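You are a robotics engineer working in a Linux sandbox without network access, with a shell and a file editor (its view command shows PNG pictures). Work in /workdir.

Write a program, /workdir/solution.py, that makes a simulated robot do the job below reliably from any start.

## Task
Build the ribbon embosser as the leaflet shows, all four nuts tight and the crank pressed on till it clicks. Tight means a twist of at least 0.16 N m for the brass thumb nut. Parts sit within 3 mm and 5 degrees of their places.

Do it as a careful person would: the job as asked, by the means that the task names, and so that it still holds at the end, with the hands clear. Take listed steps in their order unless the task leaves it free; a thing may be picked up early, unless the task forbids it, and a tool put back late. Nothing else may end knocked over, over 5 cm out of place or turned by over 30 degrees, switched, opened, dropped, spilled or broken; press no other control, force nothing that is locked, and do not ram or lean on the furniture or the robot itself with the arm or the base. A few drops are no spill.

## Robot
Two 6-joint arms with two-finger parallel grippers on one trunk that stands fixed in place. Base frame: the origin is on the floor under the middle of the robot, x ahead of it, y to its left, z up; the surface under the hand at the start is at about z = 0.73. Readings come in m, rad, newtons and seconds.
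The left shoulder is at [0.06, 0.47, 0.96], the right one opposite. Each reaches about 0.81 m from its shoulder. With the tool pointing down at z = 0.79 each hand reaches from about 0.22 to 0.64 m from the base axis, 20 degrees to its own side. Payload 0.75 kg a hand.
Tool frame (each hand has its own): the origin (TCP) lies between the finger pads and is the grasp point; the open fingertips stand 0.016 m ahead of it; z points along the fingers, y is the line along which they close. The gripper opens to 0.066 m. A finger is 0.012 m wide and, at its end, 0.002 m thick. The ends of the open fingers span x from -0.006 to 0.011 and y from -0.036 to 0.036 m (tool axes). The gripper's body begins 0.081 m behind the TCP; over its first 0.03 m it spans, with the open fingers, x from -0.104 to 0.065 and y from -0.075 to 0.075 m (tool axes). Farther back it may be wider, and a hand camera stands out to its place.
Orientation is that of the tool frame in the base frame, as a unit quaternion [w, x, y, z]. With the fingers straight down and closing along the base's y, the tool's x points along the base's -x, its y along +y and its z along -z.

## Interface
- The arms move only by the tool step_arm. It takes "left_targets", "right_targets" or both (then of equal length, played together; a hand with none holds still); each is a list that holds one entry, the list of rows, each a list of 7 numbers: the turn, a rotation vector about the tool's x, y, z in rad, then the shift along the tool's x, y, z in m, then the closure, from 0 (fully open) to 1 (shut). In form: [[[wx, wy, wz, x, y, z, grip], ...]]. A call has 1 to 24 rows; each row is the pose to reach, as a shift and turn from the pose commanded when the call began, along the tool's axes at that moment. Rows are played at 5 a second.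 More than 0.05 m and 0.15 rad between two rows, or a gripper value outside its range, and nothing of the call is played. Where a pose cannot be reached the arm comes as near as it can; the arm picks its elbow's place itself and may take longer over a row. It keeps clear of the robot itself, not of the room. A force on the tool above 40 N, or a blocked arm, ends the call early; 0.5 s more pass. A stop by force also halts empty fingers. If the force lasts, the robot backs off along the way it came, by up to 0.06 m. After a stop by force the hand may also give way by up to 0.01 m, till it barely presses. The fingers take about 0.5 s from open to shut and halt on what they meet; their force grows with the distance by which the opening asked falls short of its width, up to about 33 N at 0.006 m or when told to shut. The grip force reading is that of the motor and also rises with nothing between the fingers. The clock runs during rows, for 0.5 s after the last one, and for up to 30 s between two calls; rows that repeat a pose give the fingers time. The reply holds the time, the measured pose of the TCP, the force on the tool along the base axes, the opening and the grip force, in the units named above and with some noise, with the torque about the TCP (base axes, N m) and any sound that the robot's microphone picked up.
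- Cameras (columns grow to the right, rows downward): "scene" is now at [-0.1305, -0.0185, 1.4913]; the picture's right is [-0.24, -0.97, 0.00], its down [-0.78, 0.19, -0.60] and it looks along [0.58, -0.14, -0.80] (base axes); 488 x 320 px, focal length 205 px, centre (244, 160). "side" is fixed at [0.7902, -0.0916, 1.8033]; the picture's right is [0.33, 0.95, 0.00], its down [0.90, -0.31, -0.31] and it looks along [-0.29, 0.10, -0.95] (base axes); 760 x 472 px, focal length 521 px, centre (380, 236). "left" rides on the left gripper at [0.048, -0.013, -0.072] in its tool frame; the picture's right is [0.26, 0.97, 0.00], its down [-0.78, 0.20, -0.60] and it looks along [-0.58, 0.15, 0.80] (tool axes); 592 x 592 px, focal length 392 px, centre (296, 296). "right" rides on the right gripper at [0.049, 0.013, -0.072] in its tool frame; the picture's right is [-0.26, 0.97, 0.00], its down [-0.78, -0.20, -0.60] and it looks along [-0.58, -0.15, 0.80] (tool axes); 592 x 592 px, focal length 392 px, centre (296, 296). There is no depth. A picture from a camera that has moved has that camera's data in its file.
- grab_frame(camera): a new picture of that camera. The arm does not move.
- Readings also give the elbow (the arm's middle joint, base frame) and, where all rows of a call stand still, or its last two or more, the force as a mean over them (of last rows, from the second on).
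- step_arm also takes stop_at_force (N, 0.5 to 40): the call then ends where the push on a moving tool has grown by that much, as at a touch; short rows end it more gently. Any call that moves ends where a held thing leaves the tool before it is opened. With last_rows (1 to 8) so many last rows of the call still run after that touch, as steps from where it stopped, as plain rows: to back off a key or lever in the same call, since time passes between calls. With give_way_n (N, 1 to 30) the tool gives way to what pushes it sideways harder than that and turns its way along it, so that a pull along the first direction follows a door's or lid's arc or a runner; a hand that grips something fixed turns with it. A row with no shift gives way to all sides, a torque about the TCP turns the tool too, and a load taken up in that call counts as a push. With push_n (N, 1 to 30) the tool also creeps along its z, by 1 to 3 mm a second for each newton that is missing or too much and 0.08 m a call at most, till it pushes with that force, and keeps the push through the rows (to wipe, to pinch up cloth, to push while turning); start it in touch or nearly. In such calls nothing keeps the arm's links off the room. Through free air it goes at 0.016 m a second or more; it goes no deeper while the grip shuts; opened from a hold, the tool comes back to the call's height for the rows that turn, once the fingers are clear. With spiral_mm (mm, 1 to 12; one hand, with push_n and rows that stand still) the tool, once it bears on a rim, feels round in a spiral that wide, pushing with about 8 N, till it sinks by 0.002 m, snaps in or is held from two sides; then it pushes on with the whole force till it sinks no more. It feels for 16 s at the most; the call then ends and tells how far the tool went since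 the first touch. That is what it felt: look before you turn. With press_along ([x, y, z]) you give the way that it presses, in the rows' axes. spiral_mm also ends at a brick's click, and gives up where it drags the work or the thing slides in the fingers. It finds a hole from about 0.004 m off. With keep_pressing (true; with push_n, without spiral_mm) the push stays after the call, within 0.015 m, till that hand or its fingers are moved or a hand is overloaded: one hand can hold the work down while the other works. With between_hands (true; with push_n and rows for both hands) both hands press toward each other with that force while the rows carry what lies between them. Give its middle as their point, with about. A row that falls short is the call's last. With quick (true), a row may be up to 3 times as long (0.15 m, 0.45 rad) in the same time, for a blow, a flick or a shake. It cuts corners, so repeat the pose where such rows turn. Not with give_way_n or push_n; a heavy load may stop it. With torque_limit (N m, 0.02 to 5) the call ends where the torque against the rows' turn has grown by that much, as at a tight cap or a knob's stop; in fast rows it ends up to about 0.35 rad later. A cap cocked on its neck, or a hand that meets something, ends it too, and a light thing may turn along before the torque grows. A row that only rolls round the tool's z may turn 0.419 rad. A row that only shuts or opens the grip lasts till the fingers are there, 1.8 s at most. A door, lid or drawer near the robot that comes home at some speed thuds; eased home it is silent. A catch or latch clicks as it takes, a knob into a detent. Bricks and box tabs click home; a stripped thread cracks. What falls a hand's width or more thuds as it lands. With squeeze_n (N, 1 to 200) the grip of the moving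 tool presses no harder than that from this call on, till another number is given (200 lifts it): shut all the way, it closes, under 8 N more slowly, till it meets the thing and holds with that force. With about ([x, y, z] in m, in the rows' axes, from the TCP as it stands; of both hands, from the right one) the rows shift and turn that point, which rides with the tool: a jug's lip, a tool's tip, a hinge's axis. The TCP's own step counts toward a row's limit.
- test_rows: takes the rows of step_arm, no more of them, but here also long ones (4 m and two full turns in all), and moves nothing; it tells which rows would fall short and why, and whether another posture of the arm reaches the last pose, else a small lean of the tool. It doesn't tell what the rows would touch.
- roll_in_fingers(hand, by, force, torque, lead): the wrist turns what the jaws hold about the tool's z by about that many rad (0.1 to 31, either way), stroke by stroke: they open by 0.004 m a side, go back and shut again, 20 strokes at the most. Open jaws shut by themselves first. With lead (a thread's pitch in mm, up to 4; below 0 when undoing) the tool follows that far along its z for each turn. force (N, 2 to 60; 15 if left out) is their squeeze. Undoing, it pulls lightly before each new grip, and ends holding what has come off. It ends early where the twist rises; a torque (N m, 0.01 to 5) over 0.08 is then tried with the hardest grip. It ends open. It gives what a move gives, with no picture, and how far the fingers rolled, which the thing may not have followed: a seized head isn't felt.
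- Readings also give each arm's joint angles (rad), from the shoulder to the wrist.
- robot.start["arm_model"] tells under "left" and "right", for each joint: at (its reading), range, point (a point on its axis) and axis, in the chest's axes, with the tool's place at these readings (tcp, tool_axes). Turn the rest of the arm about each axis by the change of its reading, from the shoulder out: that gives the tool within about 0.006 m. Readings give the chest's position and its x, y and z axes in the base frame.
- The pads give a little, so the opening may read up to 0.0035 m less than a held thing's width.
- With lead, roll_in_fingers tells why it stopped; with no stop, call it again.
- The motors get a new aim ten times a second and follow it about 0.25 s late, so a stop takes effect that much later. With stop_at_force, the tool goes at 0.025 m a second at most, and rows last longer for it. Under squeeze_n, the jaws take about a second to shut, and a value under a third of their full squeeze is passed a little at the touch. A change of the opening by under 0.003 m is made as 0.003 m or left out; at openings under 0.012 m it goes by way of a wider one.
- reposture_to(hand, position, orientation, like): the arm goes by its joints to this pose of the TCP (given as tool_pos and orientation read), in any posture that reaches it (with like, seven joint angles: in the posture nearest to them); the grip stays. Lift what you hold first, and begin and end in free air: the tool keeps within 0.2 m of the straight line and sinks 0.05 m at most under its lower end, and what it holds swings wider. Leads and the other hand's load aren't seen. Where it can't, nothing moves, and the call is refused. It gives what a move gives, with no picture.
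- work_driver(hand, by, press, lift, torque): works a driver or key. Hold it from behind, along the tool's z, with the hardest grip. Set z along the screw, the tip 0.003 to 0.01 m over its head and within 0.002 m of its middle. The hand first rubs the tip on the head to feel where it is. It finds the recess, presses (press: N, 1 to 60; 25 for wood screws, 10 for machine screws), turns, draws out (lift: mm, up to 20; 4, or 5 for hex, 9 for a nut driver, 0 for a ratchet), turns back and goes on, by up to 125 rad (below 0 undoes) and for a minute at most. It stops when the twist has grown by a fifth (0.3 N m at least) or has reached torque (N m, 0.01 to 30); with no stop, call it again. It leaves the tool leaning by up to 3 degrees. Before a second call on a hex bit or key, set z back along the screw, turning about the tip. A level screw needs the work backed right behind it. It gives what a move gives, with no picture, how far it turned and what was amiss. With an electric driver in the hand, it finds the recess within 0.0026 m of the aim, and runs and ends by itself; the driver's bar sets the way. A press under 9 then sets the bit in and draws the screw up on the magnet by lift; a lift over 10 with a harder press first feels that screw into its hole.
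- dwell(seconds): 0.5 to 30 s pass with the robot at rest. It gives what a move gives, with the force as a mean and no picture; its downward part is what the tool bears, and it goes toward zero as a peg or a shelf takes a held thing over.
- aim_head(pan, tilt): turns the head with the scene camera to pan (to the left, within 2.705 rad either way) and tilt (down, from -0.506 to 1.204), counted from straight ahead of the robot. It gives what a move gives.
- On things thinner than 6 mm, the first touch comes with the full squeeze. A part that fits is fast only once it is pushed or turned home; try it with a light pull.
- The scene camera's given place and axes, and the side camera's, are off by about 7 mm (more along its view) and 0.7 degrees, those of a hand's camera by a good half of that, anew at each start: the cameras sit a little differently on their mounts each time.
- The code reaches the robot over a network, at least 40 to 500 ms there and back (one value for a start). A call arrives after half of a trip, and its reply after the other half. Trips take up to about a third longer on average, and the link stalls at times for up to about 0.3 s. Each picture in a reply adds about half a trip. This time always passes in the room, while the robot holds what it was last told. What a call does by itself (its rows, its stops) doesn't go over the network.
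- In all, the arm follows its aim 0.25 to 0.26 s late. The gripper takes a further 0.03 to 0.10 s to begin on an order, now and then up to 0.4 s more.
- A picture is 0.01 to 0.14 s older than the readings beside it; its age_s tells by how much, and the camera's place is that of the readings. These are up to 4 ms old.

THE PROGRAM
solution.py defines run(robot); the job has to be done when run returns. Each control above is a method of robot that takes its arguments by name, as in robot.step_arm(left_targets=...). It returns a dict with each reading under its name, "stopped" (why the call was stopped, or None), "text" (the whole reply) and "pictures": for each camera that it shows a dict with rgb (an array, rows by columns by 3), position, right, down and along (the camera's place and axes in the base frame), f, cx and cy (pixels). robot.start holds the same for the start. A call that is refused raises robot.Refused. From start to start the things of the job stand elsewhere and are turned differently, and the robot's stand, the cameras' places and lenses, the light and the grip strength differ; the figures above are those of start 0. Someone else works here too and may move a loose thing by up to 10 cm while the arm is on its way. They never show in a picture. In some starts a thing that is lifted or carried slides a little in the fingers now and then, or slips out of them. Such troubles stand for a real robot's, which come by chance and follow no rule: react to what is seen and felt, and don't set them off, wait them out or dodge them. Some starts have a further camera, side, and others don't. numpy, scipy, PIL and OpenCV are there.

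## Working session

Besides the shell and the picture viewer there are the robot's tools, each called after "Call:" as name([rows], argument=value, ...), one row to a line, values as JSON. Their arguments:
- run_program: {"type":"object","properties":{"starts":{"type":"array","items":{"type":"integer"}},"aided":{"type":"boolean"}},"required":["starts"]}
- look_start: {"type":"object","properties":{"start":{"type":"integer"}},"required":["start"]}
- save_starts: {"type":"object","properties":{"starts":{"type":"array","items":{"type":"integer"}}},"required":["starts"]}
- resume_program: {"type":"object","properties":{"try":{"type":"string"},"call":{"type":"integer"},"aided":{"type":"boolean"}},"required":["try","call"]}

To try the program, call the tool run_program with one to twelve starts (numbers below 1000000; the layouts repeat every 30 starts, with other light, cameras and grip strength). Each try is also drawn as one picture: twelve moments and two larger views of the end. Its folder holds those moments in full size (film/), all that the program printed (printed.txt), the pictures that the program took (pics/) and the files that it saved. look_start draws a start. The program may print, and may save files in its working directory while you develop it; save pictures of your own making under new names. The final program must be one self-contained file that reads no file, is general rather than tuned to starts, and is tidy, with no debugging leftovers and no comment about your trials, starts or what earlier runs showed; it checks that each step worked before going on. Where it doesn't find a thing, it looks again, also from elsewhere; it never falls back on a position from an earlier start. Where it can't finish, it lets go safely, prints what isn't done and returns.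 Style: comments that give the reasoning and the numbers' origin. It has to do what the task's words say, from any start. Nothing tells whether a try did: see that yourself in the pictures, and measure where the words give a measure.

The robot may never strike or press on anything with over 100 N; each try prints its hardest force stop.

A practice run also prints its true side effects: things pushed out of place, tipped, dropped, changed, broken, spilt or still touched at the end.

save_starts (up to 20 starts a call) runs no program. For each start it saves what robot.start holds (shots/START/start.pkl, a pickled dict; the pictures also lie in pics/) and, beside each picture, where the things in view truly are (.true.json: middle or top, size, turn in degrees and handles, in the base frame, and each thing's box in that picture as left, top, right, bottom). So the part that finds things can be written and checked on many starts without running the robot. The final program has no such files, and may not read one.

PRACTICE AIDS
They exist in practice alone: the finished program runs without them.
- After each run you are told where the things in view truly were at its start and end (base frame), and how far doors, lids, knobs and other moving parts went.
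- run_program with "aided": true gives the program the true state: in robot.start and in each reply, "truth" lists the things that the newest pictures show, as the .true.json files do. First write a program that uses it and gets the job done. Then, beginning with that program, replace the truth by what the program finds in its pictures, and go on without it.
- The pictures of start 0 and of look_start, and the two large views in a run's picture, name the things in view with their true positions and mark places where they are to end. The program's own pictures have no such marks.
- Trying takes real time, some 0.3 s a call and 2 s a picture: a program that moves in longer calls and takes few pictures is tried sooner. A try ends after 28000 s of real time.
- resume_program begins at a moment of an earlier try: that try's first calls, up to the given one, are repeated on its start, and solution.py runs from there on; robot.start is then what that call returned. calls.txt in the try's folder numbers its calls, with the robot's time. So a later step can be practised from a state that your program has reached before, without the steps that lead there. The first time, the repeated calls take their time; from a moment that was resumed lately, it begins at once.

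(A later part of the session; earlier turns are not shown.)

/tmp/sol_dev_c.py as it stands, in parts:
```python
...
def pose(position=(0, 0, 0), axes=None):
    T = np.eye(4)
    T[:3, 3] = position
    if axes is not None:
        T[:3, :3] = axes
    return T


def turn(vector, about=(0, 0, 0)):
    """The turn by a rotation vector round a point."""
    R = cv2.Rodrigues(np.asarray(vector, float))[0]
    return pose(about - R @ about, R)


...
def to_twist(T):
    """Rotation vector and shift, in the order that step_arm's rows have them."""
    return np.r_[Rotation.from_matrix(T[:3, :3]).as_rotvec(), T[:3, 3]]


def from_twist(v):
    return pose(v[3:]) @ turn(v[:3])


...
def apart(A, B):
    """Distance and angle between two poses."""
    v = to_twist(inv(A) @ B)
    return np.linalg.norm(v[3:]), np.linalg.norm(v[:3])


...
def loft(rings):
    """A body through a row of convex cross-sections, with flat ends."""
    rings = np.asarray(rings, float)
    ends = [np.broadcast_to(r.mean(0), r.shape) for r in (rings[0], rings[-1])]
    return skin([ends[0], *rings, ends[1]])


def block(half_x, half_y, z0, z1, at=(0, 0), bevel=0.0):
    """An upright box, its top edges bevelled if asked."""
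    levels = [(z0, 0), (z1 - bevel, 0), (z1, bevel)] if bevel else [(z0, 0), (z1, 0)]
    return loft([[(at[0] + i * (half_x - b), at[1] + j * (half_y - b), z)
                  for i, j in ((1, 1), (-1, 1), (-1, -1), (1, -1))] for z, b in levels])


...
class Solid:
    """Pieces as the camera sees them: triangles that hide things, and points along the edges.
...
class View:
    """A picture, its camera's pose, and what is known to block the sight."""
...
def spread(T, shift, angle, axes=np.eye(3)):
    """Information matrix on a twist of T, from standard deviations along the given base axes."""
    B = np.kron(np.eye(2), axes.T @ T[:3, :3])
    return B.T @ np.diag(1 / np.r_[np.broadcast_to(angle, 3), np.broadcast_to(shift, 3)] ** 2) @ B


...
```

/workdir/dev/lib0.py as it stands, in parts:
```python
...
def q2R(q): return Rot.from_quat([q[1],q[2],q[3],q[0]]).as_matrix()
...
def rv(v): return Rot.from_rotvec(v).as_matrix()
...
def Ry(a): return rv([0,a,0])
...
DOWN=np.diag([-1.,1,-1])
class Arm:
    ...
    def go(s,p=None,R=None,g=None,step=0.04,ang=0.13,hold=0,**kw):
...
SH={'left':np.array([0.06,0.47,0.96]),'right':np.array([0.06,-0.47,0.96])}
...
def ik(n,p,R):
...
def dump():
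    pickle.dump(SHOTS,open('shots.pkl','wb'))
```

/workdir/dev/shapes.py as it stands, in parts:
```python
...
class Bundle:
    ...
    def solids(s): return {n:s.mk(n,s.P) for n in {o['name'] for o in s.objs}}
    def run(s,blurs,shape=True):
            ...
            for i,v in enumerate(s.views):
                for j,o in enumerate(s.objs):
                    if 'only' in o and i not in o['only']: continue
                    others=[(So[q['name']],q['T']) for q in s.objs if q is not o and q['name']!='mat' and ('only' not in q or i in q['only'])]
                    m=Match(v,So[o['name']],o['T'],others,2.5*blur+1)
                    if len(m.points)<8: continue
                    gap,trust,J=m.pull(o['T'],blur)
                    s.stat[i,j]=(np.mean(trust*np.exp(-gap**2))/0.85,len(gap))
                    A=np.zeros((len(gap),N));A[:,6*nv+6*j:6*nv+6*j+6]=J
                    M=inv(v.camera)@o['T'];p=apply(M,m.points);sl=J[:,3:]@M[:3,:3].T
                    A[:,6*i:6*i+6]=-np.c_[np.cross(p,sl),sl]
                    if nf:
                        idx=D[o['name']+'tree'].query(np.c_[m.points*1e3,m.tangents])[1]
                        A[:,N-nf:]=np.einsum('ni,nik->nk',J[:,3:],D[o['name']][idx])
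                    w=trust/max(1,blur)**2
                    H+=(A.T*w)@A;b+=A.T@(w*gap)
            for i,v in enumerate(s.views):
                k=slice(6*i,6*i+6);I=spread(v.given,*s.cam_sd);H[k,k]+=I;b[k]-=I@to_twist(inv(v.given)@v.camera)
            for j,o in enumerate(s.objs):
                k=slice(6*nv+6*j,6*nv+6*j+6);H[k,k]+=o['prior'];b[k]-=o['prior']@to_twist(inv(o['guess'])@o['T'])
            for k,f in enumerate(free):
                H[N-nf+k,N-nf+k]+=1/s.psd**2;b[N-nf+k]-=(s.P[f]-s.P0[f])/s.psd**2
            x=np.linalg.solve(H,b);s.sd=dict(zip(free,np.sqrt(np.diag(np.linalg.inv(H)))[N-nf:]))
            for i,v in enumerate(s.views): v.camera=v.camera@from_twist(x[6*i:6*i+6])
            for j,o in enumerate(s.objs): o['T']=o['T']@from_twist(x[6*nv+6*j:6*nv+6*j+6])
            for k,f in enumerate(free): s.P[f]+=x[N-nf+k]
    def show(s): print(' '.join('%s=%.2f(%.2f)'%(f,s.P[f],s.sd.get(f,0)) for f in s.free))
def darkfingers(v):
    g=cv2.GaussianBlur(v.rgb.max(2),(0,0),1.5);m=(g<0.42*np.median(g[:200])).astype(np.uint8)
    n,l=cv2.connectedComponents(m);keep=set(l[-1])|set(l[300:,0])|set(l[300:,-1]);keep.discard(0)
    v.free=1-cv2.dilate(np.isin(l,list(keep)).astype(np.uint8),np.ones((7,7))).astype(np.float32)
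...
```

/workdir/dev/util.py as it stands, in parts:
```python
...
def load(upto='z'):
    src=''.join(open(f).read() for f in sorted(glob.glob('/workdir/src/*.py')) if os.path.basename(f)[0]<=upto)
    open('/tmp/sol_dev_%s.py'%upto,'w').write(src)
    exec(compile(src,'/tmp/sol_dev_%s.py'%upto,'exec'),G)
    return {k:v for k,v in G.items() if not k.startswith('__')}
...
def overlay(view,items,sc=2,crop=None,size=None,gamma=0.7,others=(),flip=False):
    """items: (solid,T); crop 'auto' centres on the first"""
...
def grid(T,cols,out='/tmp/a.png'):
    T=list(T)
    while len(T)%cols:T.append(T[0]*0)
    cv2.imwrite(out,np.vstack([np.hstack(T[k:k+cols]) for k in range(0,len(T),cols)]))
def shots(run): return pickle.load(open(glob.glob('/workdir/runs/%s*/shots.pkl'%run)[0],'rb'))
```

View /tmp/a.png

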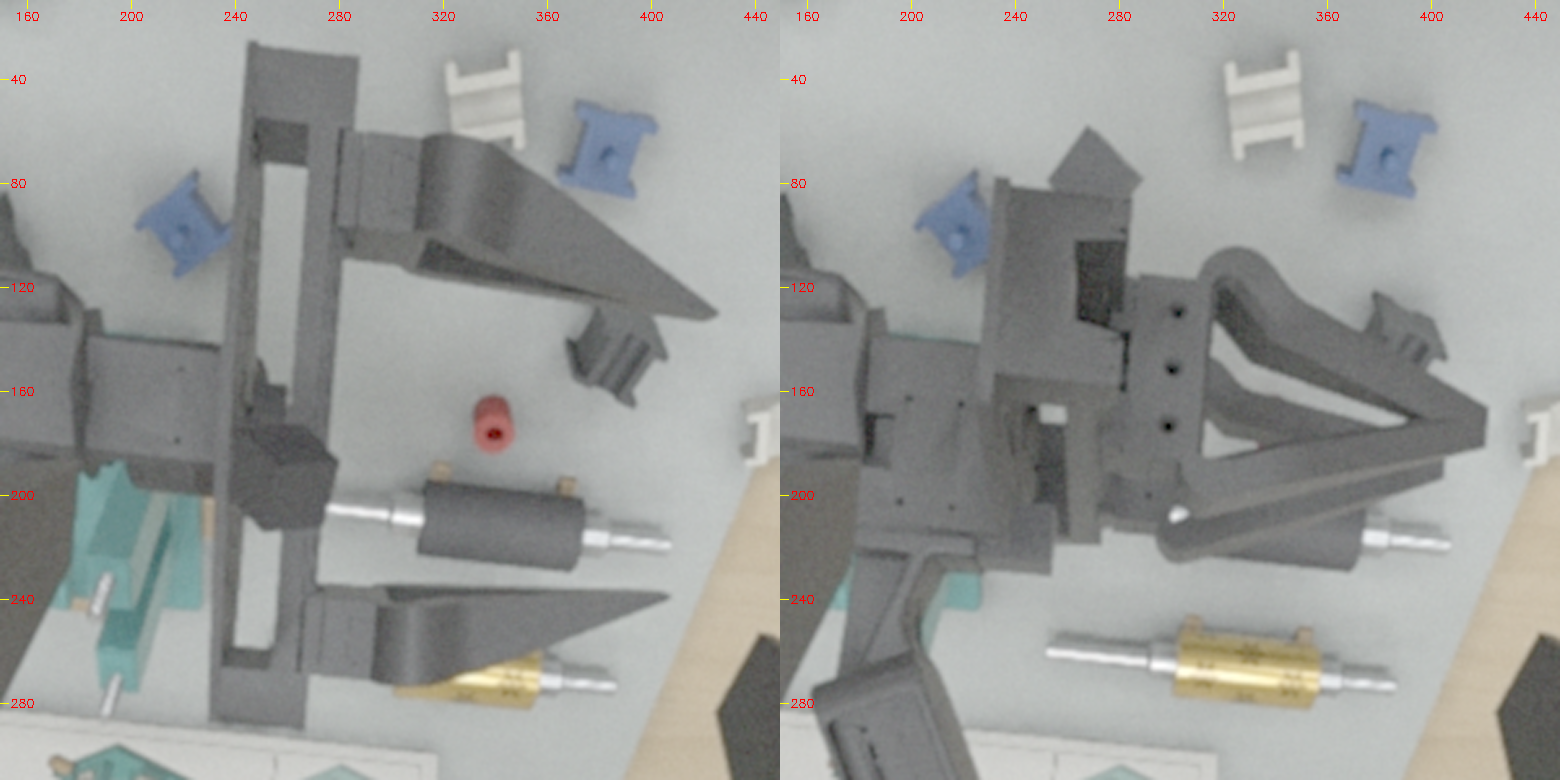

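```bash
cd /workdir; export OMP_NUM_THREADS=1 OPENBLAS_NUM_THREADS=1; python3 - <<'E'
s=open('dev/shapes.py').read()
s=s.replace("A[:,6*nv+6*j:6*nv+6*j+6]=J","jj=o.get('link',j);A[:,6*nv+6*jj:6*nv+6*jj+6]=J")
s=s.replace("o['T']=o['T']@from_twist(x[6*nv+6*j:6*nv+6*j+6])","jj=o.get('link',j);o['T']=o['T']@from_twist(x[6*nv+6*jj:6*nv+6*jj+6])")
open('dev/shapes.py','w').write(s)
E
cat > dev/hand.py <<'E'
from shapes import *
MOUNT={'left':from_twist(np.array([-0.54339,-0.41818,1.264,0.04828,-0.01286,-0.07364])),'right':from_twist(np.array([-0.44767,-0.58243,1.75926,0.04822,0.01273,-0.07284]))}
H=dict(zt=19.,xa=4.8,xb=-4.2,xk=17.4,xe=-24,w1=7.,w2=6.,yi=5.,t0=1.5,yk=24.,xc=16.,zc=-46.,rc=10.,zb=-54,bx1=19,bx0=-21,y0=0.,zk=-36.5)
def finger(g):
    zt=g['zt'];yin=lambda z:g['y0']+g['yi']*(zt-z)/(zt+40)
    yout=lambda z:g['t0']+(g['yk']-g['t0'])*min(1,(zt-z)/(zt+40))
    x1=lambda z:g['xa']+(g['xk']-g['xa'])*(zt-z)/(zt+36.5)
    x2=lambda z:g['xb']+(g['xe']-g['xb'])*(zt-z)/(zt+60)
    ring=lambda a,b,z:[(a,yin(z),z),(b,yin(z),z),(b,yout(z),z),(a,yout(z),z)]
    s1=loft([ring(x1(z)-g['w1'],x1(z),z) for z in(-40,zt)])
    s2=loft([ring(x2(z),x2(z)+g['w2'],z) for z in(-62,-40,zt)])
    a=np.linspace(-np.pi/2,np.pi/2,12)*0.98
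    bul=loft([ring(g['xc']-1,g['xc']+g['rc']*np.cos(t),g['zc']+g['rc']*np.sin(t)) for t in a])
    base=loft([ring(g['bx0'],g['bx1'],z) for z in(-75,g['zb'])])
    return [s1,s2,bul,base]
def mkh(name,g):
    w=float(name[1:]);L=[]
    for p in finger(g): L+=[p+[0,w/2,0],(p+[0,w/2,0])*[1,-1,1]]
    if name[0]=='B':
        L+=[block((g['rx1']-g['rx0'])/2,g['ry'],g['rz0'],g['rz1'],((g['rx1']+g['rx0'])/2,0))]
    return Solid(L)
E
cat > /tmp/t.py <<'E'
import sys; sys.path.insert(0,'/workdir/dev')
from hand import *
S=[s for s in shots('008') if s['tag']=='own']
V=[];objs=[]
for i,s in enumerate(S):
    v=View(s);v.camera=v.given=MOUNT[s['arm']];V.append(v);T=np.eye(4)
    o=dict(name='F%.1f'%(66*(1-(0,.25,.5,.75,.9,1)[i%6]) if 0 else s['read'][s['arm']+'_gripper_width']*1e3),T=T,guess=T,prior=spread(T,0.002,0.007),only=[i],link=i//6*6);objs.append(o)
    if i<6: o['T']=MOUNT['right']@inv(MOUNT['right']@from_twist(np.array([0,.0168,0,-.0035,.0004,.0003])))
B=Bundle(V,objs,H,[],cam_sd=(1e-6,1e-6),mk=mkh)
B.run([16,14,12,10,8],False)
B.free=[k for k in H if k not in('zk','y0')]
B.run([8,8,6,6,5,4,3,3,2,2,1.5,1.5,1,1]);B.show()
for j in(0,6):print(to_twist(objs[j]['T'])*1e3)
print({k:round(a,2) for k,(a,b) in B.stat.items()})
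So=B.solids()
grid([overlay(V[i],[(So[objs[i]['name']],objs[i]['T'])],0.9,gamma=0.45) for i in (0,2,4,6,8,11)],3)
pickle.dump((H,objs),open('/workdir/dev/h1.pkl','wb'))
E
time python3 /tmp/t.py| sed 's/np.float64//g'
```

```text
zt=17.61(0.09) xa=6.09(0.90) xb=-3.69(0.89) xk=16.88(0.90) xe=-31.91(0.88) w1=9.79(0.02) w2=10.01(0.02) yi=5.80(0.01) t0=2.19(0.06) yk=26.41(0.03) xc=12.88(0.89) zc=-47.03(0.08) rc=10.22(0.04) zb=-53.80(0.07) bx1=15.82(0.89) bx0=-21.00(3.00)
[ 1.4   4.47  2.84 -1.66  1.49  3.14]
[-0.04 -6.75  0.06  2.48  3.33 -4.15]
{(0, 0): (0.72), (1, 1): (0.65), (2, 2): (0.61), (3, 3): (0.59), (4, 4): (0.58), (5, 5): (0.11), (6, 6): (0.77), (7, 7): (0.69), (8, 8): (0.63), (9, 9): (0.58), (10, 10): (0.47), (11, 11): (0.08)}
real	0m55.379s
user	0m55.256s
sys	0m0.226s
```

View /tmp/a.png

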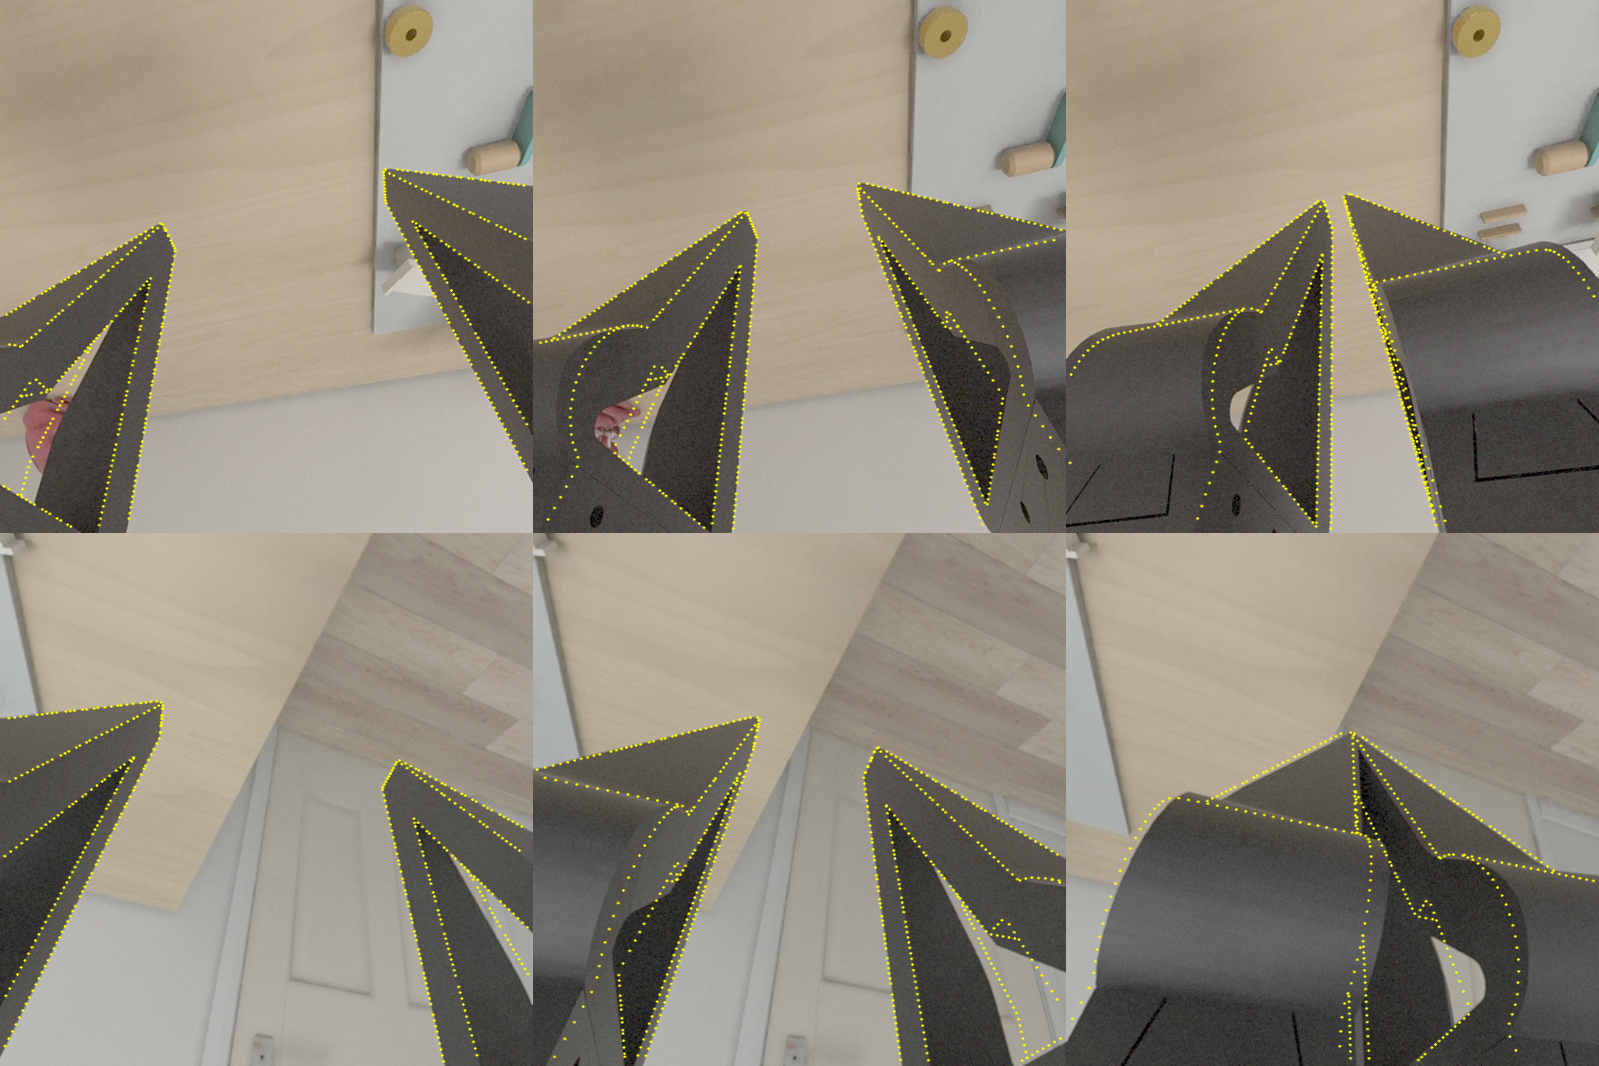

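```bash
cd /workdir; export OMP_NUM_THREADS=1 OPENBLAS_NUM_THREADS=1; cat > /tmp/t.py <<'E'
import sys; sys.path.insert(0,'/workdir/dev')
from hand import *
import lib0
H,objs=pickle.load(open('/workdir/dev/h1.pkl','rb'))
so=mkh('F65.9',H)
for n in('left','right'):
    L=[]
    for k in range(30):
        d=pickle.load(open(f'/workdir/shots/{k}/start.pkl','rb'));v=View(d['pictures'][n]);v.camera=MOUNT[n]
        f=Fit([v],so,np.eye(4),spread(np.eye(4),0.004,0.01),reach=40)
        L.append(np.r_[to_twist(f.pose)*1e3,f.score])
    L=np.array(L);print(n,L.mean(0),L.std(0),np.sort(L[:,6])[:5])
S=shots('008');T=[]
ML=inv(objs[6]['T'])@MOUNT['left']
def box(x0,x1,y,z0,z1,y0=0): return block((x1-x0)/2,y,z0,z1,((x0+x1)/2,y0))
body=Solid([box(-22,22,75,-100,-76),box(-26,16,24,-140,-100),box(22,62,14,-98,-68,13),box(-104,-60,22,-140,-100)])
k=0
for s in S:
    if s['tag'].startswith('turn') and s['arm']=='left':
        v=View(s);v.camera=v.given@from_twist(np.r_[np.radians([-0.2,3.9,-5.1]),-0.0096,-0.0025,0.0016]);darkfingers(v);v.free[:250,100:]=1
        r=s['read'];g=pose(r['right_tool_pos'],lib0.q2R(r['right_orientation']));so=mkh('F%.1f'%(r['right_gripper_width']*1e3),H)
        if k==0:
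            best=max((Fit([v],so,g,spread(g,0.01,0.03),reach=12,start=pose([a,b,0])@g) for a in(-.008,0,.008) for b in(-.008,0,.008)),key=lambda f:f.score);C=best.pose@inv(g)
        f=Fit([v],so,C@g,spread(g,0.002,0.02),reach=8);print(round(f.score,2),end=' ')
        if k in(0,2,3,6,8,9):
            v.free[:]=1;T.append(overlay(v,[(so,f.pose),(body,f.pose)],1.7,(130,0,450,340),gamma=0.5))
        k+=1
grid(T,3)
E
time python3 /tmp/t.py| sed 's/np.float64//g'
```

```text
left [ 0.24 -2.6  -0.08  1.29  0.72  0.05  0.59] [ 9.64 14.49 22.86  3.1   2.53  5.27  0.22] [0.21 0.23 0.24 0.24 0.26]
right [-1.27 -0.59 -4.51  2.35 -0.04 -1.03  0.71] [ 4.99  8.89 12.76  3.13  1.9   3.85  0.11] [0.33 0.37 0.59 0.68 0.69]
0.38 0.52 0.52 0.45 0.37 0.45 0.35 0.36 0.38 0.44 
real	0m5.324s
user	0m5.389s
sys	0m0.136s
```

View /tmp/a.png

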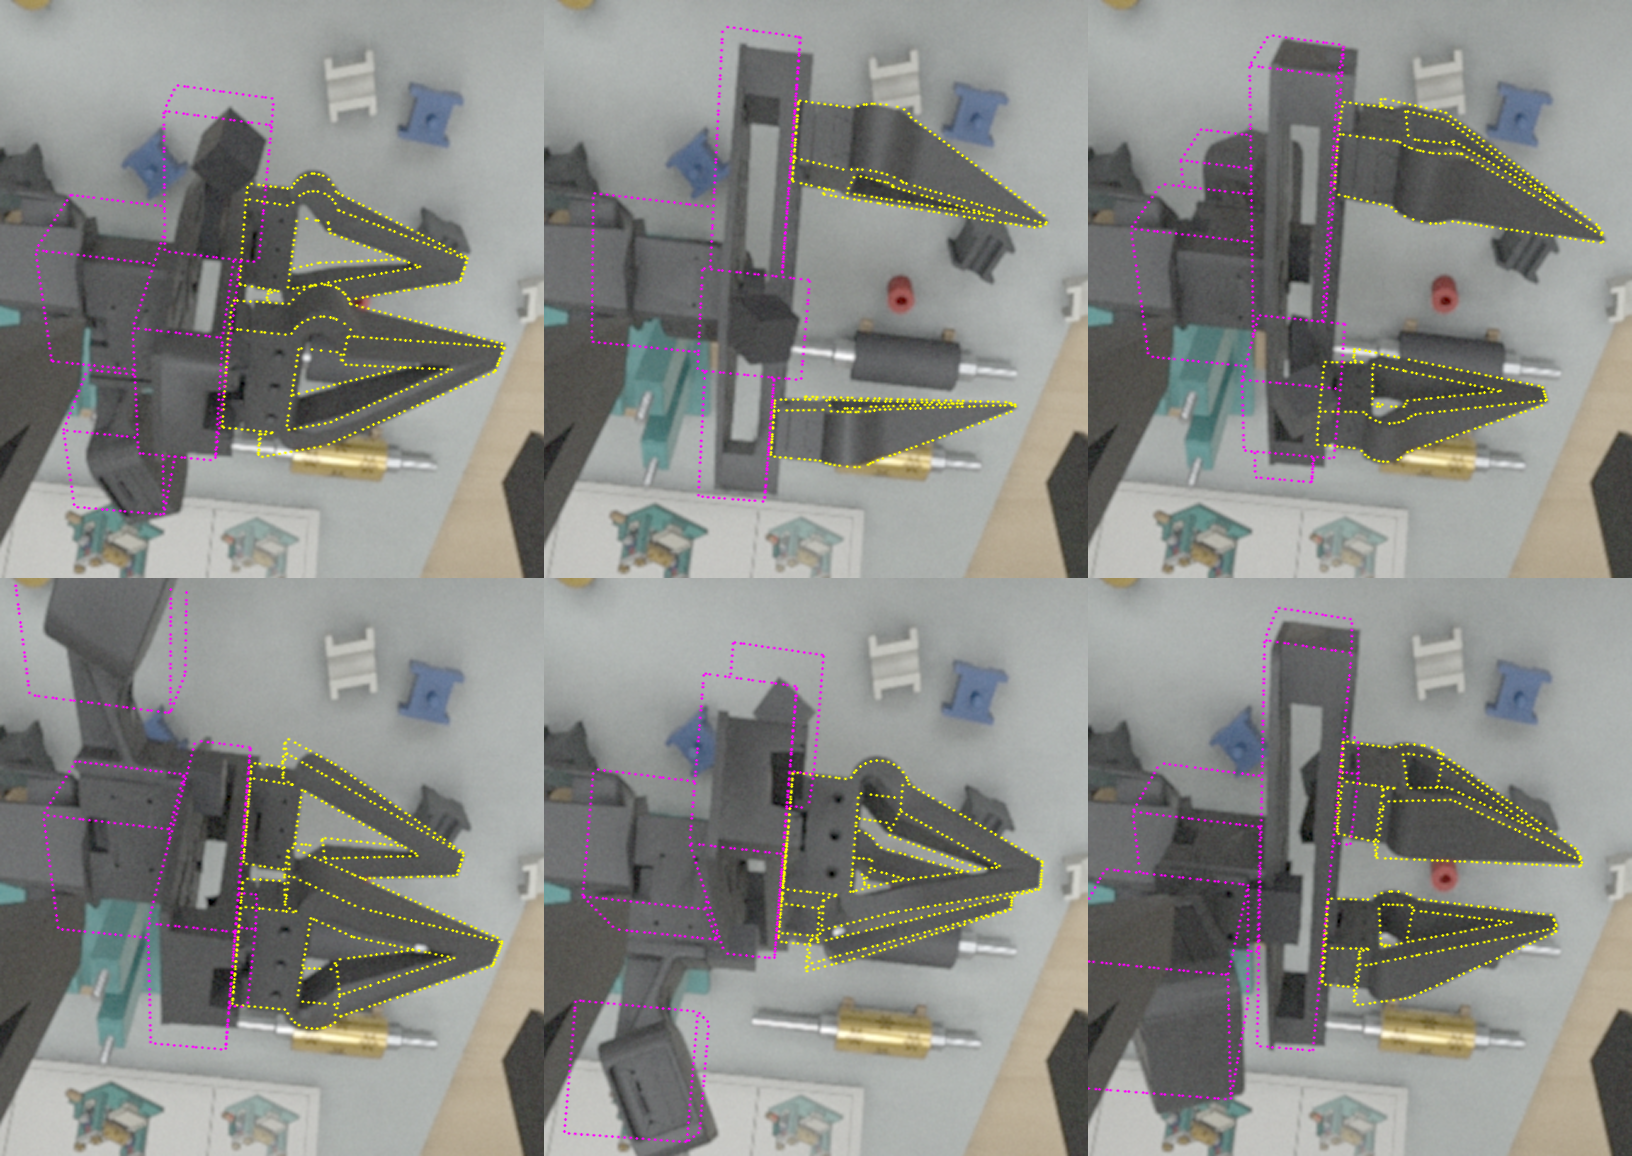

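```bash
cd /workdir; export OMP_NUM_THREADS=1 OPENBLAS_NUM_THREADS=1
cat > /tmp/t.py <<'E'
import sys; sys.path.insert(0,'/workdir/dev')
from hand import *
from scipy.optimize import least_squares
import lib0
S=shots('006')+shots('007')[29:]+shots('007')[:29]
cams,objs,P=pickle.load(open('/workdir/dev/b3.pkl','rb'))
def fk(n,q):
    T=pose(lib0.SH[n])@turn(q[0]*Z);J=[T]
    T=T@turn(q[1]*Y);J.append(T)
    T=T@pose([0.0596,0,0.3])@turn(q[2]*Y);J.append(T)
    T=T@pose([0,0,0.3])@turn(q[3]*Z);J.append(T)
    T=T@turn(q[4]*Y);J.append(T)
    T=T@turn(q[5]*Z);J.append(T)
    return T@pose([0,0,0.1997]),J
AX=[2,1,1,2,1,2]
def grav(J,T):
    pts=[(J[1]@[0.03,0,0.2,1],0.8,1),(J[2]@[0,0,0.13,1],0.7,2),(J[4]@[0,0,0.05,1],0.5,4),(T@[-0.015,0,-0.1,1],0.5,5)]
    return np.array([sum(np.cross(p[:3]-J[k][:3,3],[0,0,-9.81*m])@J[k][:3,AX[k]] for p,m,l in pts if l>=k) for k in range(6)])
for n in('left','right'):
    D=[]
    for s,c in zip(S,cams):
        if s['arm']!=n: continue
        g=View(s).given;tool=g@inv(MOUNT[n]);tool[:3,3]=s['read'][n+'_tool_pos']
        q=lib0.ik(n,tool[:3,3],tool[:3,:3]);T,J=fk(n,q);assert apart(T,tool)[0]<1e-3,(T,tool)
        D.append((q,c,grav(J,T),np.array(s['read'][n+'_contact_force'])))
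    for mode in (0,1):
        def res(x,raw=False):
            r=np.array([to_twist(inv(fk(n,q+x[:6]+mode*g*x[12:18])[0]@MOUNT[n]@from_twist(x[6:12]))@c) for q,c,g,f in D])
            if raw: return r
            return np.r_[(r/[.002,.002,.002,.0004,.0004,.0004]).ravel(),x[:6]/0.05,x[6:9]/0.007,x[9:12]/0.003,x[12:]/0.02]
        x=least_squares(res,np.zeros(18),loss='soft_l1').x;r=res(x,True)
        print(n,'off',x[:6]/DEG,'mount',x[6:9]/DEG,x[9:12]*1e3,'sag',x[12:]/DEG,'\n  rms',r[:,:3].std(0)/DEG,r[:,3:].std(0)*1e3)
    print(np.c_[r[:,:3]/DEG,r[:,3:]*1e3][:12].round(1).tolist())
E
time python3 /tmp/t.py| sed 's/np.float64//g'
```

```text
left off [-0.17 -0.21  0.38  0.19 -0.74 -6.69] mount [0.18 0.13 0.08] [-3.68 -2.04  1.8 ] sag [0. 0. 0. 0. 0. 0.] 
  rms [0.05 0.07 0.04] [0.26 0.3  0.29]
left off [-0.17 -0.59  0.58  0.18 -0.66 -6.69] mount [0.19 0.14 0.08] [-3.64 -2.54  2.17] sag [-0.    0.04 -0.08  0.08  0.27 -0.14] 
  rms [0.04 0.05 0.04] [0.25 0.23 0.29]
[[-0.1, 0.1, 0.0, -0.4, 0.4, -0.1], [0.0, 0.0, -0.0, 0.3, 0.2, 0.2], [-0.0, 0.0, -0.0, 0.3, -0.2, 0.1], [0.0, -0.1, -0.0, -0.1, -0.0, -0.8], [-0.0, -0.0, -0.0, -0.3, 0.3, 0.3], [-0.1, -0.1, -0.0, 0.4, -0.2, 0.1], [0.1, 0.0, 0.1, -0.4, 0.2, 0.1], [0.1, -0.1, -0.0, 0.1, 0.0, 0.0], [0.0, -0.1, 0.0, 0.0, 0.1, 0.0], [0.1, -0.1, -0.0, 0.2, -0.2, -0.5], [-0.0, -0.0, -0.0, -0.3, 0.3, 0.0], [0.0, -0.0, -0.0, 0.2, -0.6, 0.5]]
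right off [ 0.02  0.16  0.04 -0.55  0.25 -0.7 ] mount [-0.41  0.22  0.19] [-3.32  0.55 -5.9 ] sag [0. 0. 0. 0. 0. 0.] 
  rms [0.19 0.07 0.08] [0.68 0.61 0.49]
right off [ 0.02 -0.12  0.39 -0.56  0.28 -0.7 ] mount [-0.34  0.22  0.19] [-3.27  0.19 -5.9 ] sag [-0.    0.04 -0.14 -0.53  0.11 -0.19] 
  rms [0.19 0.07 0.08] [0.6  0.61 0.45]
[[-0.1, -0.0, -0.1, 0.6, -0.1, 0.2], [-0.0, -0.0, -0.0, -0.8, -0.5, 0.5], [-0.0, 0.0, 0.0, -0.4, -1.1, 0.2], [0.0, -0.0, -0.0, -0.3, -0.8, 0.5], [-0.1, -0.0, -0.1, -0.3, -0.2, -0.1], [-0.0, -0.1, -0.1, 1.1, 0.1, 0.1], [0.4, -0.0, 0.1, 1.4, 0.9, -0.8], [0.0, 0.1, 0.1, 0.2, 0.6, 0.7], [0.5, -0.0, 0.1, 0.9, 1.1, -0.2], [-0.0, 0.1, 0.1, -0.1, -0.0, 0.1], [0.1, 0.1, 0.0, 0.1, 0.4, -0.2], [0.0, -0.0, 0.1, -0.0, 0.2, 0.2]]
real	0m4.366s
user	0m4.212s
sys	0m0.152s
```

```bash
cd /workdir
cat dev/lib0.py > solution.py; cat >> solution.py <<'E'
import os,socket
def run(robot):
    t0=time.time()
    L=Arm(robot,'left');R=Arm(robot,'right')
    L.go([0.25,0.35,1.05],DOWN)
    LOG=[]
    def rec(tag): LOG.append((tag,R.p.copy(),R.R.copy(),{k:v for k,v in R.last.items() if k.startswith('right') or k=='clock'}))
    rng=np.random.default_rng(0)
    for p0,R0 in (([0.36,-0.25,0.88],DOWN),([0.46,-0.2,0.93],Ry(-0.6)@DOWN)):
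        p0=np.array(p0)
        R.go(p0,R0);rec('go')
        for k in range(3): R.last=robot.dwell(seconds=1.0);rec('dwell')
        for k in range(12): R.go(p0+[0,0,0.001*(k+1)],R0);rec('up')
        for k in range(12): R.go(p0+[0,0,0.012-0.002*(k+1)],R0);rec('down')
        for k in range(20):
            s=(0.015,0.005)[k%2]
            R.go(p0+rng.normal(0,s,3),rv(rng.normal(0,s*3,3))@R0,step=0.015);rec('rand')
    pickle.dump(LOG,open('log.pkl','wb'))
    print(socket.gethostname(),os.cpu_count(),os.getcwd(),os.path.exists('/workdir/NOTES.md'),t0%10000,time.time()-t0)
E
hostname
```

```text
bash: hostname: command not found
```

Call:
run_program(starts=[24,34,64,94])

```text
start 24: the program ran to its end; ended at 127 s after 97 calls; force stops 0; side effects: none; picture: runs/009_start24/film.png
truly, at the start (base frame, m): white lower bearing middle [0.294, 0.126, 0.746], turned -74.0 degrees; black middle bearing middle [0.361, -0.049, 0.756], turned 104.0 degrees; blue upper bearing middle [0.346, 0.025, 0.752], turned -138.0 degrees; red buffer spring middle [0.407, 0.151, 0.749], turned 23.0 degrees; bridge bar middle [0.312, -0.095, 0.744], turned -90.0 degrees; feed table middle [0.547, -0.205, 0.764], turned -90.0 degrees; white lower bearing middle [0.395, 0.269, 0.746], turned -162.0 degrees; black middle bearing middle [0.367, 0.19, 0.756], turned -18.0 degrees; blue upper bearing middle [0.303, 0.17, 0.752], turned -4.0 degrees; red buffer spring middle [0.274, -0.263, 0.749], turned -119.0 degrees; bridge bar middle [0.403, -0.184, 0.744], turned 157.0 degrees; feed table middle [0.591, -0.332, 0.764], turned -122.0 degrees; black plain roller middle [0.451, 0.162, 0.756], turned 0.0 degrees; brass pattern roller middle [0.536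, 0.151, 0.756], turned 0.0 degrees; brass thumb nut middle [0.273, -0.189, 0.745], turned -67.0 degrees; brass thumb nut middle [0.361, -0.357, 0.745], turned 115.0 degrees
truly, at the end (base frame, m): white lower bearing middle [0.294, 0.126, 0.746], turned -74.0 degrees; black middle bearing middle [0.361, -0.049, 0.756], turned 104.0 degrees; blue upper bearing middle [0.346, 0.025, 0.752], turned -138.0 degrees; red buffer spring middle [0.407, 0.151, 0.749], turned 23.0 degrees; bridge bar middle [0.312, -0.095, 0.744], turned -90.0 degrees; feed table middle [0.547, -0.205, 0.764], turned -90.0 degrees; white lower bearing middle [0.395, 0.269, 0.746], turned -162.0 degrees; black middle bearing middle [0.367, 0.19, 0.756], turned -18.0 degrees; blue upper bearing middle [0.303, 0.17, 0.752], turned -4.0 degrees; red buffer spring middle [0.274, -0.263, 0.749], turned -119.0 degrees; bridge bar middle [0.403, -0.184, 0.744], turned 157.0 degrees; feed table middle [0.591, -0.332, 0.764], turned -122.0 degrees; black plain roller middle [0.451, 0.162, 0.756], turned 0.0 degrees; brass pattern roller middle [0.536, 0.151, 0.756], turned 0.0 degrees; brass thumb nut middle [0.273, -0.189, 0.745], turned -67.0 degrees; brass thumb nut middle [0.361, -0.357, 0.745], turned 115.0 degrees
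vm 2 /workdir/runs/009_start24 True 1652.9563212394714 58.65671467781067

start 34: the program ran to its end; ended at 103 s after 97 calls; force stops 0; side effects: none; picture: runs/009_start34/film.png
truly, at the start (base frame, m): white lower bearing middle [0.338, 0.054, 0.746], turned 62.0 degrees; black middle bearing middle [0.345, 0.184, 0.756], turned -159.0 degrees; blue upper bearing middle [0.268, 0.039, 0.752], turned 9.0 degrees; red buffer spring middle [0.339, -0.22, 0.749], turned 144.0 degrees; bridge bar middle [0.312, -0.095, 0.744], turned -90.0 degrees; feed table middle [0.547, -0.205, 0.764], turned -90.0 degrees; white lower bearing middle [0.279, 0.283, 0.742], turned 116.0 degrees; black middle bearing middle [0.373, 0.242, 0.756], turned -20.0 degrees; blue upper bearing middle [0.332, 0.012, 0.752], turned 89.0 degrees; red buffer spring middle [0.347, -0.051, 0.749], turned -172.0 degrees; bridge bar middle [0.482, -0.184, 0.744], turned -29.0 degrees; feed table middle [0.585, -0.328, 0.764], turned 21.0 degrees; black plain roller middle [0.451, 0.162, 0.756], turned 0.0 degrees; brass pattern roller middle [0.536, 0.151, 0.756], turned 0.0 degrees; brass thumb nut middle [0.278, 0.094, 0.745], turned 72.0 degrees; brass thumb nut middle [0.279, -0.149, 0.745], turned 150.0 degrees
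truly, at the end (base frame, m): white lower bearing middle [0.338, 0.054, 0.746], turned 62.0 degrees; black middle bearing middle [0.345, 0.184, 0.756], turned -159.0 degrees; blue upper bearing middle [0.268, 0.039, 0.752], turned 9.0 degrees; red buffer spring middle [0.339, -0.22, 0.749], turned 144.0 degrees; bridge bar middle [0.312, -0.095, 0.744], turned -90.0 degrees; feed table middle [0.547, -0.205, 0.764], turned -90.0 degrees; white lower bearing middle [0.279, 0.283, 0.742], turned 116.0 degrees; black middle bearing middle [0.373, 0.242, 0.756], turned -20.0 degrees; blue upper bearing middle [0.332, 0.012, 0.752], turned 89.0 degrees; red buffer spring middle [0.347, -0.051, 0.749], turned -172.0 degrees; bridge bar middle [0.482, -0.184, 0.744], turned -29.0 degrees; feed table middle [0.585, -0.328, 0.764], turned 21.0 degrees; black plain roller middle [0.451, 0.162, 0.756], turned 0.0 degrees; brass pattern roller middle [0.536, 0.151, 0.756], turned 0.0 degrees; brass thumb nut middle [0.278, 0.094, 0.745], turned 72.0 degrees; brass thumb nut middle [0.279, -0.149, 0.745], turned 150.0 degrees
vm 2 /workdir/runs/009_start34 True 1653.0572698116302 50.276782751083374

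start 64: the program ran to its end; ended at 94 s after 97 calls; force stops 0; side effects: none; picture: runs/009_start64/film.png
truly, at the start (base frame, m): white lower bearing middle [0.338, 0.054, 0.746], turned 62.0 degrees; black middle bearing middle [0.345, 0.184, 0.756], turned -159.0 degrees; blue upper bearing middle [0.268, 0.039, 0.752], turned 9.0 degrees; red buffer spring middle [0.339, -0.22, 0.749], turned 144.0 degrees; bridge bar middle [0.312, -0.095, 0.744], turned -90.0 degrees; feed table middle [0.547, -0.205, 0.764], turned -90.0 degrees; white lower bearing middle [0.279, 0.283, 0.742], turned 116.0 degrees; black middle bearing middle [0.373, 0.242, 0.756], turned -20.0 degrees; blue upper bearing middle [0.332, 0.012, 0.752], turned 89.0 degrees; red buffer spring middle [0.347, -0.051, 0.749], turned -173.0 degrees; bridge bar middle [0.482, -0.184, 0.744], turned -29.0 degrees; feed table middle [0.585, -0.328, 0.764], turned 21.0 degrees; black plain roller middle [0.451, 0.162, 0.756], turned 0.0 degrees; brass pattern roller middle [0.536, 0.151, 0.756], turned 0.0 degrees; brass thumb nut middle [0.278, 0.094, 0.745], turned 72.0 degrees; brass thumb nut middle [0.279, -0.149, 0.745], turned 150.0 degrees
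truly, at the end (base frame, m): white lower bearing middle [0.338, 0.054, 0.746], turned 62.0 degrees; black middle bearing middle [0.345, 0.184, 0.756], turned -159.0 degrees; blue upper bearing middle [0.268, 0.039, 0.752], turned 9.0 degrees; red buffer spring middle [0.339, -0.22, 0.749], turned 144.0 degrees; bridge bar middle [0.312, -0.095, 0.744], turned -90.0 degrees; feed table middle [0.547, -0.205, 0.764], turned -90.0 degrees; white lower bearing middle [0.279, 0.283, 0.742], turned 116.0 degrees; black middle bearing middle [0.373, 0.242, 0.756], turned -20.0 degrees; blue upper bearing middle [0.332, 0.012, 0.752], turned 89.0 degrees; red buffer spring middle [0.347, -0.051, 0.749], turned -173.0 degrees; bridge bar middle [0.482, -0.184, 0.744], turned -29.0 degrees; feed table middle [0.585, -0.328, 0.764], turned 21.0 degrees; black plain roller middle [0.451, 0.162, 0.756], turned 0.0 degrees; brass pattern roller middle [0.536, 0.151, 0.756], turned 0.0 degrees; brass thumb nut middle [0.278, 0.094, 0.745], turned 72.0 degrees; brass thumb nut middle [0.279, -0.149, 0.745], turned 150.0 degrees
vm 2 /workdir/runs/009_start64 True 1651.8684890270233 46.001407861709595

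start 94: the program ran to its end; ended at 96 s after 97 calls; force stops 0; side effects: none; picture: runs/009_start94/film.png
truly, at the start (base frame, m): white lower bearing middle [0.338, 0.054, 0.746], turned 62.0 degrees; black middle bearing middle [0.345, 0.184, 0.756], turned -159.0 degrees; blue upper bearing middle [0.268, 0.039, 0.752], turned 9.0 degrees; red buffer spring middle [0.339, -0.22, 0.749], turned 144.0 degrees; bridge bar middle [0.312, -0.095, 0.744], turned -90.0 degrees; feed table middle [0.547, -0.205, 0.764], turned -90.0 degrees; white lower bearing middle [0.279, 0.283, 0.742], turned 116.0 degrees; black middle bearing middle [0.373, 0.242, 0.756], turned -20.0 degrees; blue upper bearing middle [0.332, 0.012, 0.752], turned 89.0 degrees; red buffer spring middle [0.347, -0.051, 0.749], turned -172.0 degrees; bridge bar middle [0.482, -0.184, 0.744], turned -29.0 degrees; feed table middle [0.585, -0.328, 0.764], turned 21.0 degrees; black plain roller middle [0.451, 0.162, 0.756], turned 0.0 degrees; brass pattern roller middle [0.536, 0.151, 0.756], turned 0.0 degrees; brass thumb nut middle [0.278, 0.094, 0.745], turned 72.0 degrees; brass thumb nut middle [0.279, -0.149, 0.745], turned 150.0 degrees
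truly, at the end (base frame, m): white lower bearing middle [0.338, 0.054, 0.746], turned 62.0 degrees; black middle bearing middle [0.345, 0.184, 0.756], turned -159.0 degrees; blue upper bearing middle [0.268, 0.039, 0.752], turned 9.0 degrees; red buffer spring middle [0.339, -0.22, 0.749], turned 144.0 degrees; bridge bar middle [0.312, -0.095, 0.744], turned -90.0 degrees; feed table middle [0.547, -0.205, 0.764], turned -90.0 degrees; white lower bearing middle [0.279, 0.283, 0.742], turned 116.0 degrees; black middle bearing middle [0.373, 0.242, 0.756], turned -20.0 degrees; blue upper bearing middle [0.332, 0.012, 0.752], turned 89.0 degrees; red buffer spring middle [0.347, -0.051, 0.749], turned -172.0 degrees; bridge bar middle [0.482, -0.184, 0.744], turned -29.0 degrees; feed table middle [0.585, -0.328, 0.764], turned 21.0 degrees; black plain roller middle [0.451, 0.162, 0.756], turned 0.0 degrees; brass pattern roller middle [0.536, 0.151, 0.756], turned 0.0 degrees; brass thumb nut middle [0.278, 0.094, 0.745], turned 72.0 degrees; brass thumb nut middle [0.279, -0.149, 0.745], turned 150.0 degrees
vm 2 /workdir/runs/009_start94 True 1653.882891178131 46.466476917266846
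```

```bash
ls /workdir/runs
```

```text
002_start1
004_start0
005_start24
006_start24
007_start24
008_start24
009_start24
009_start34
009_start64
009_start94
```

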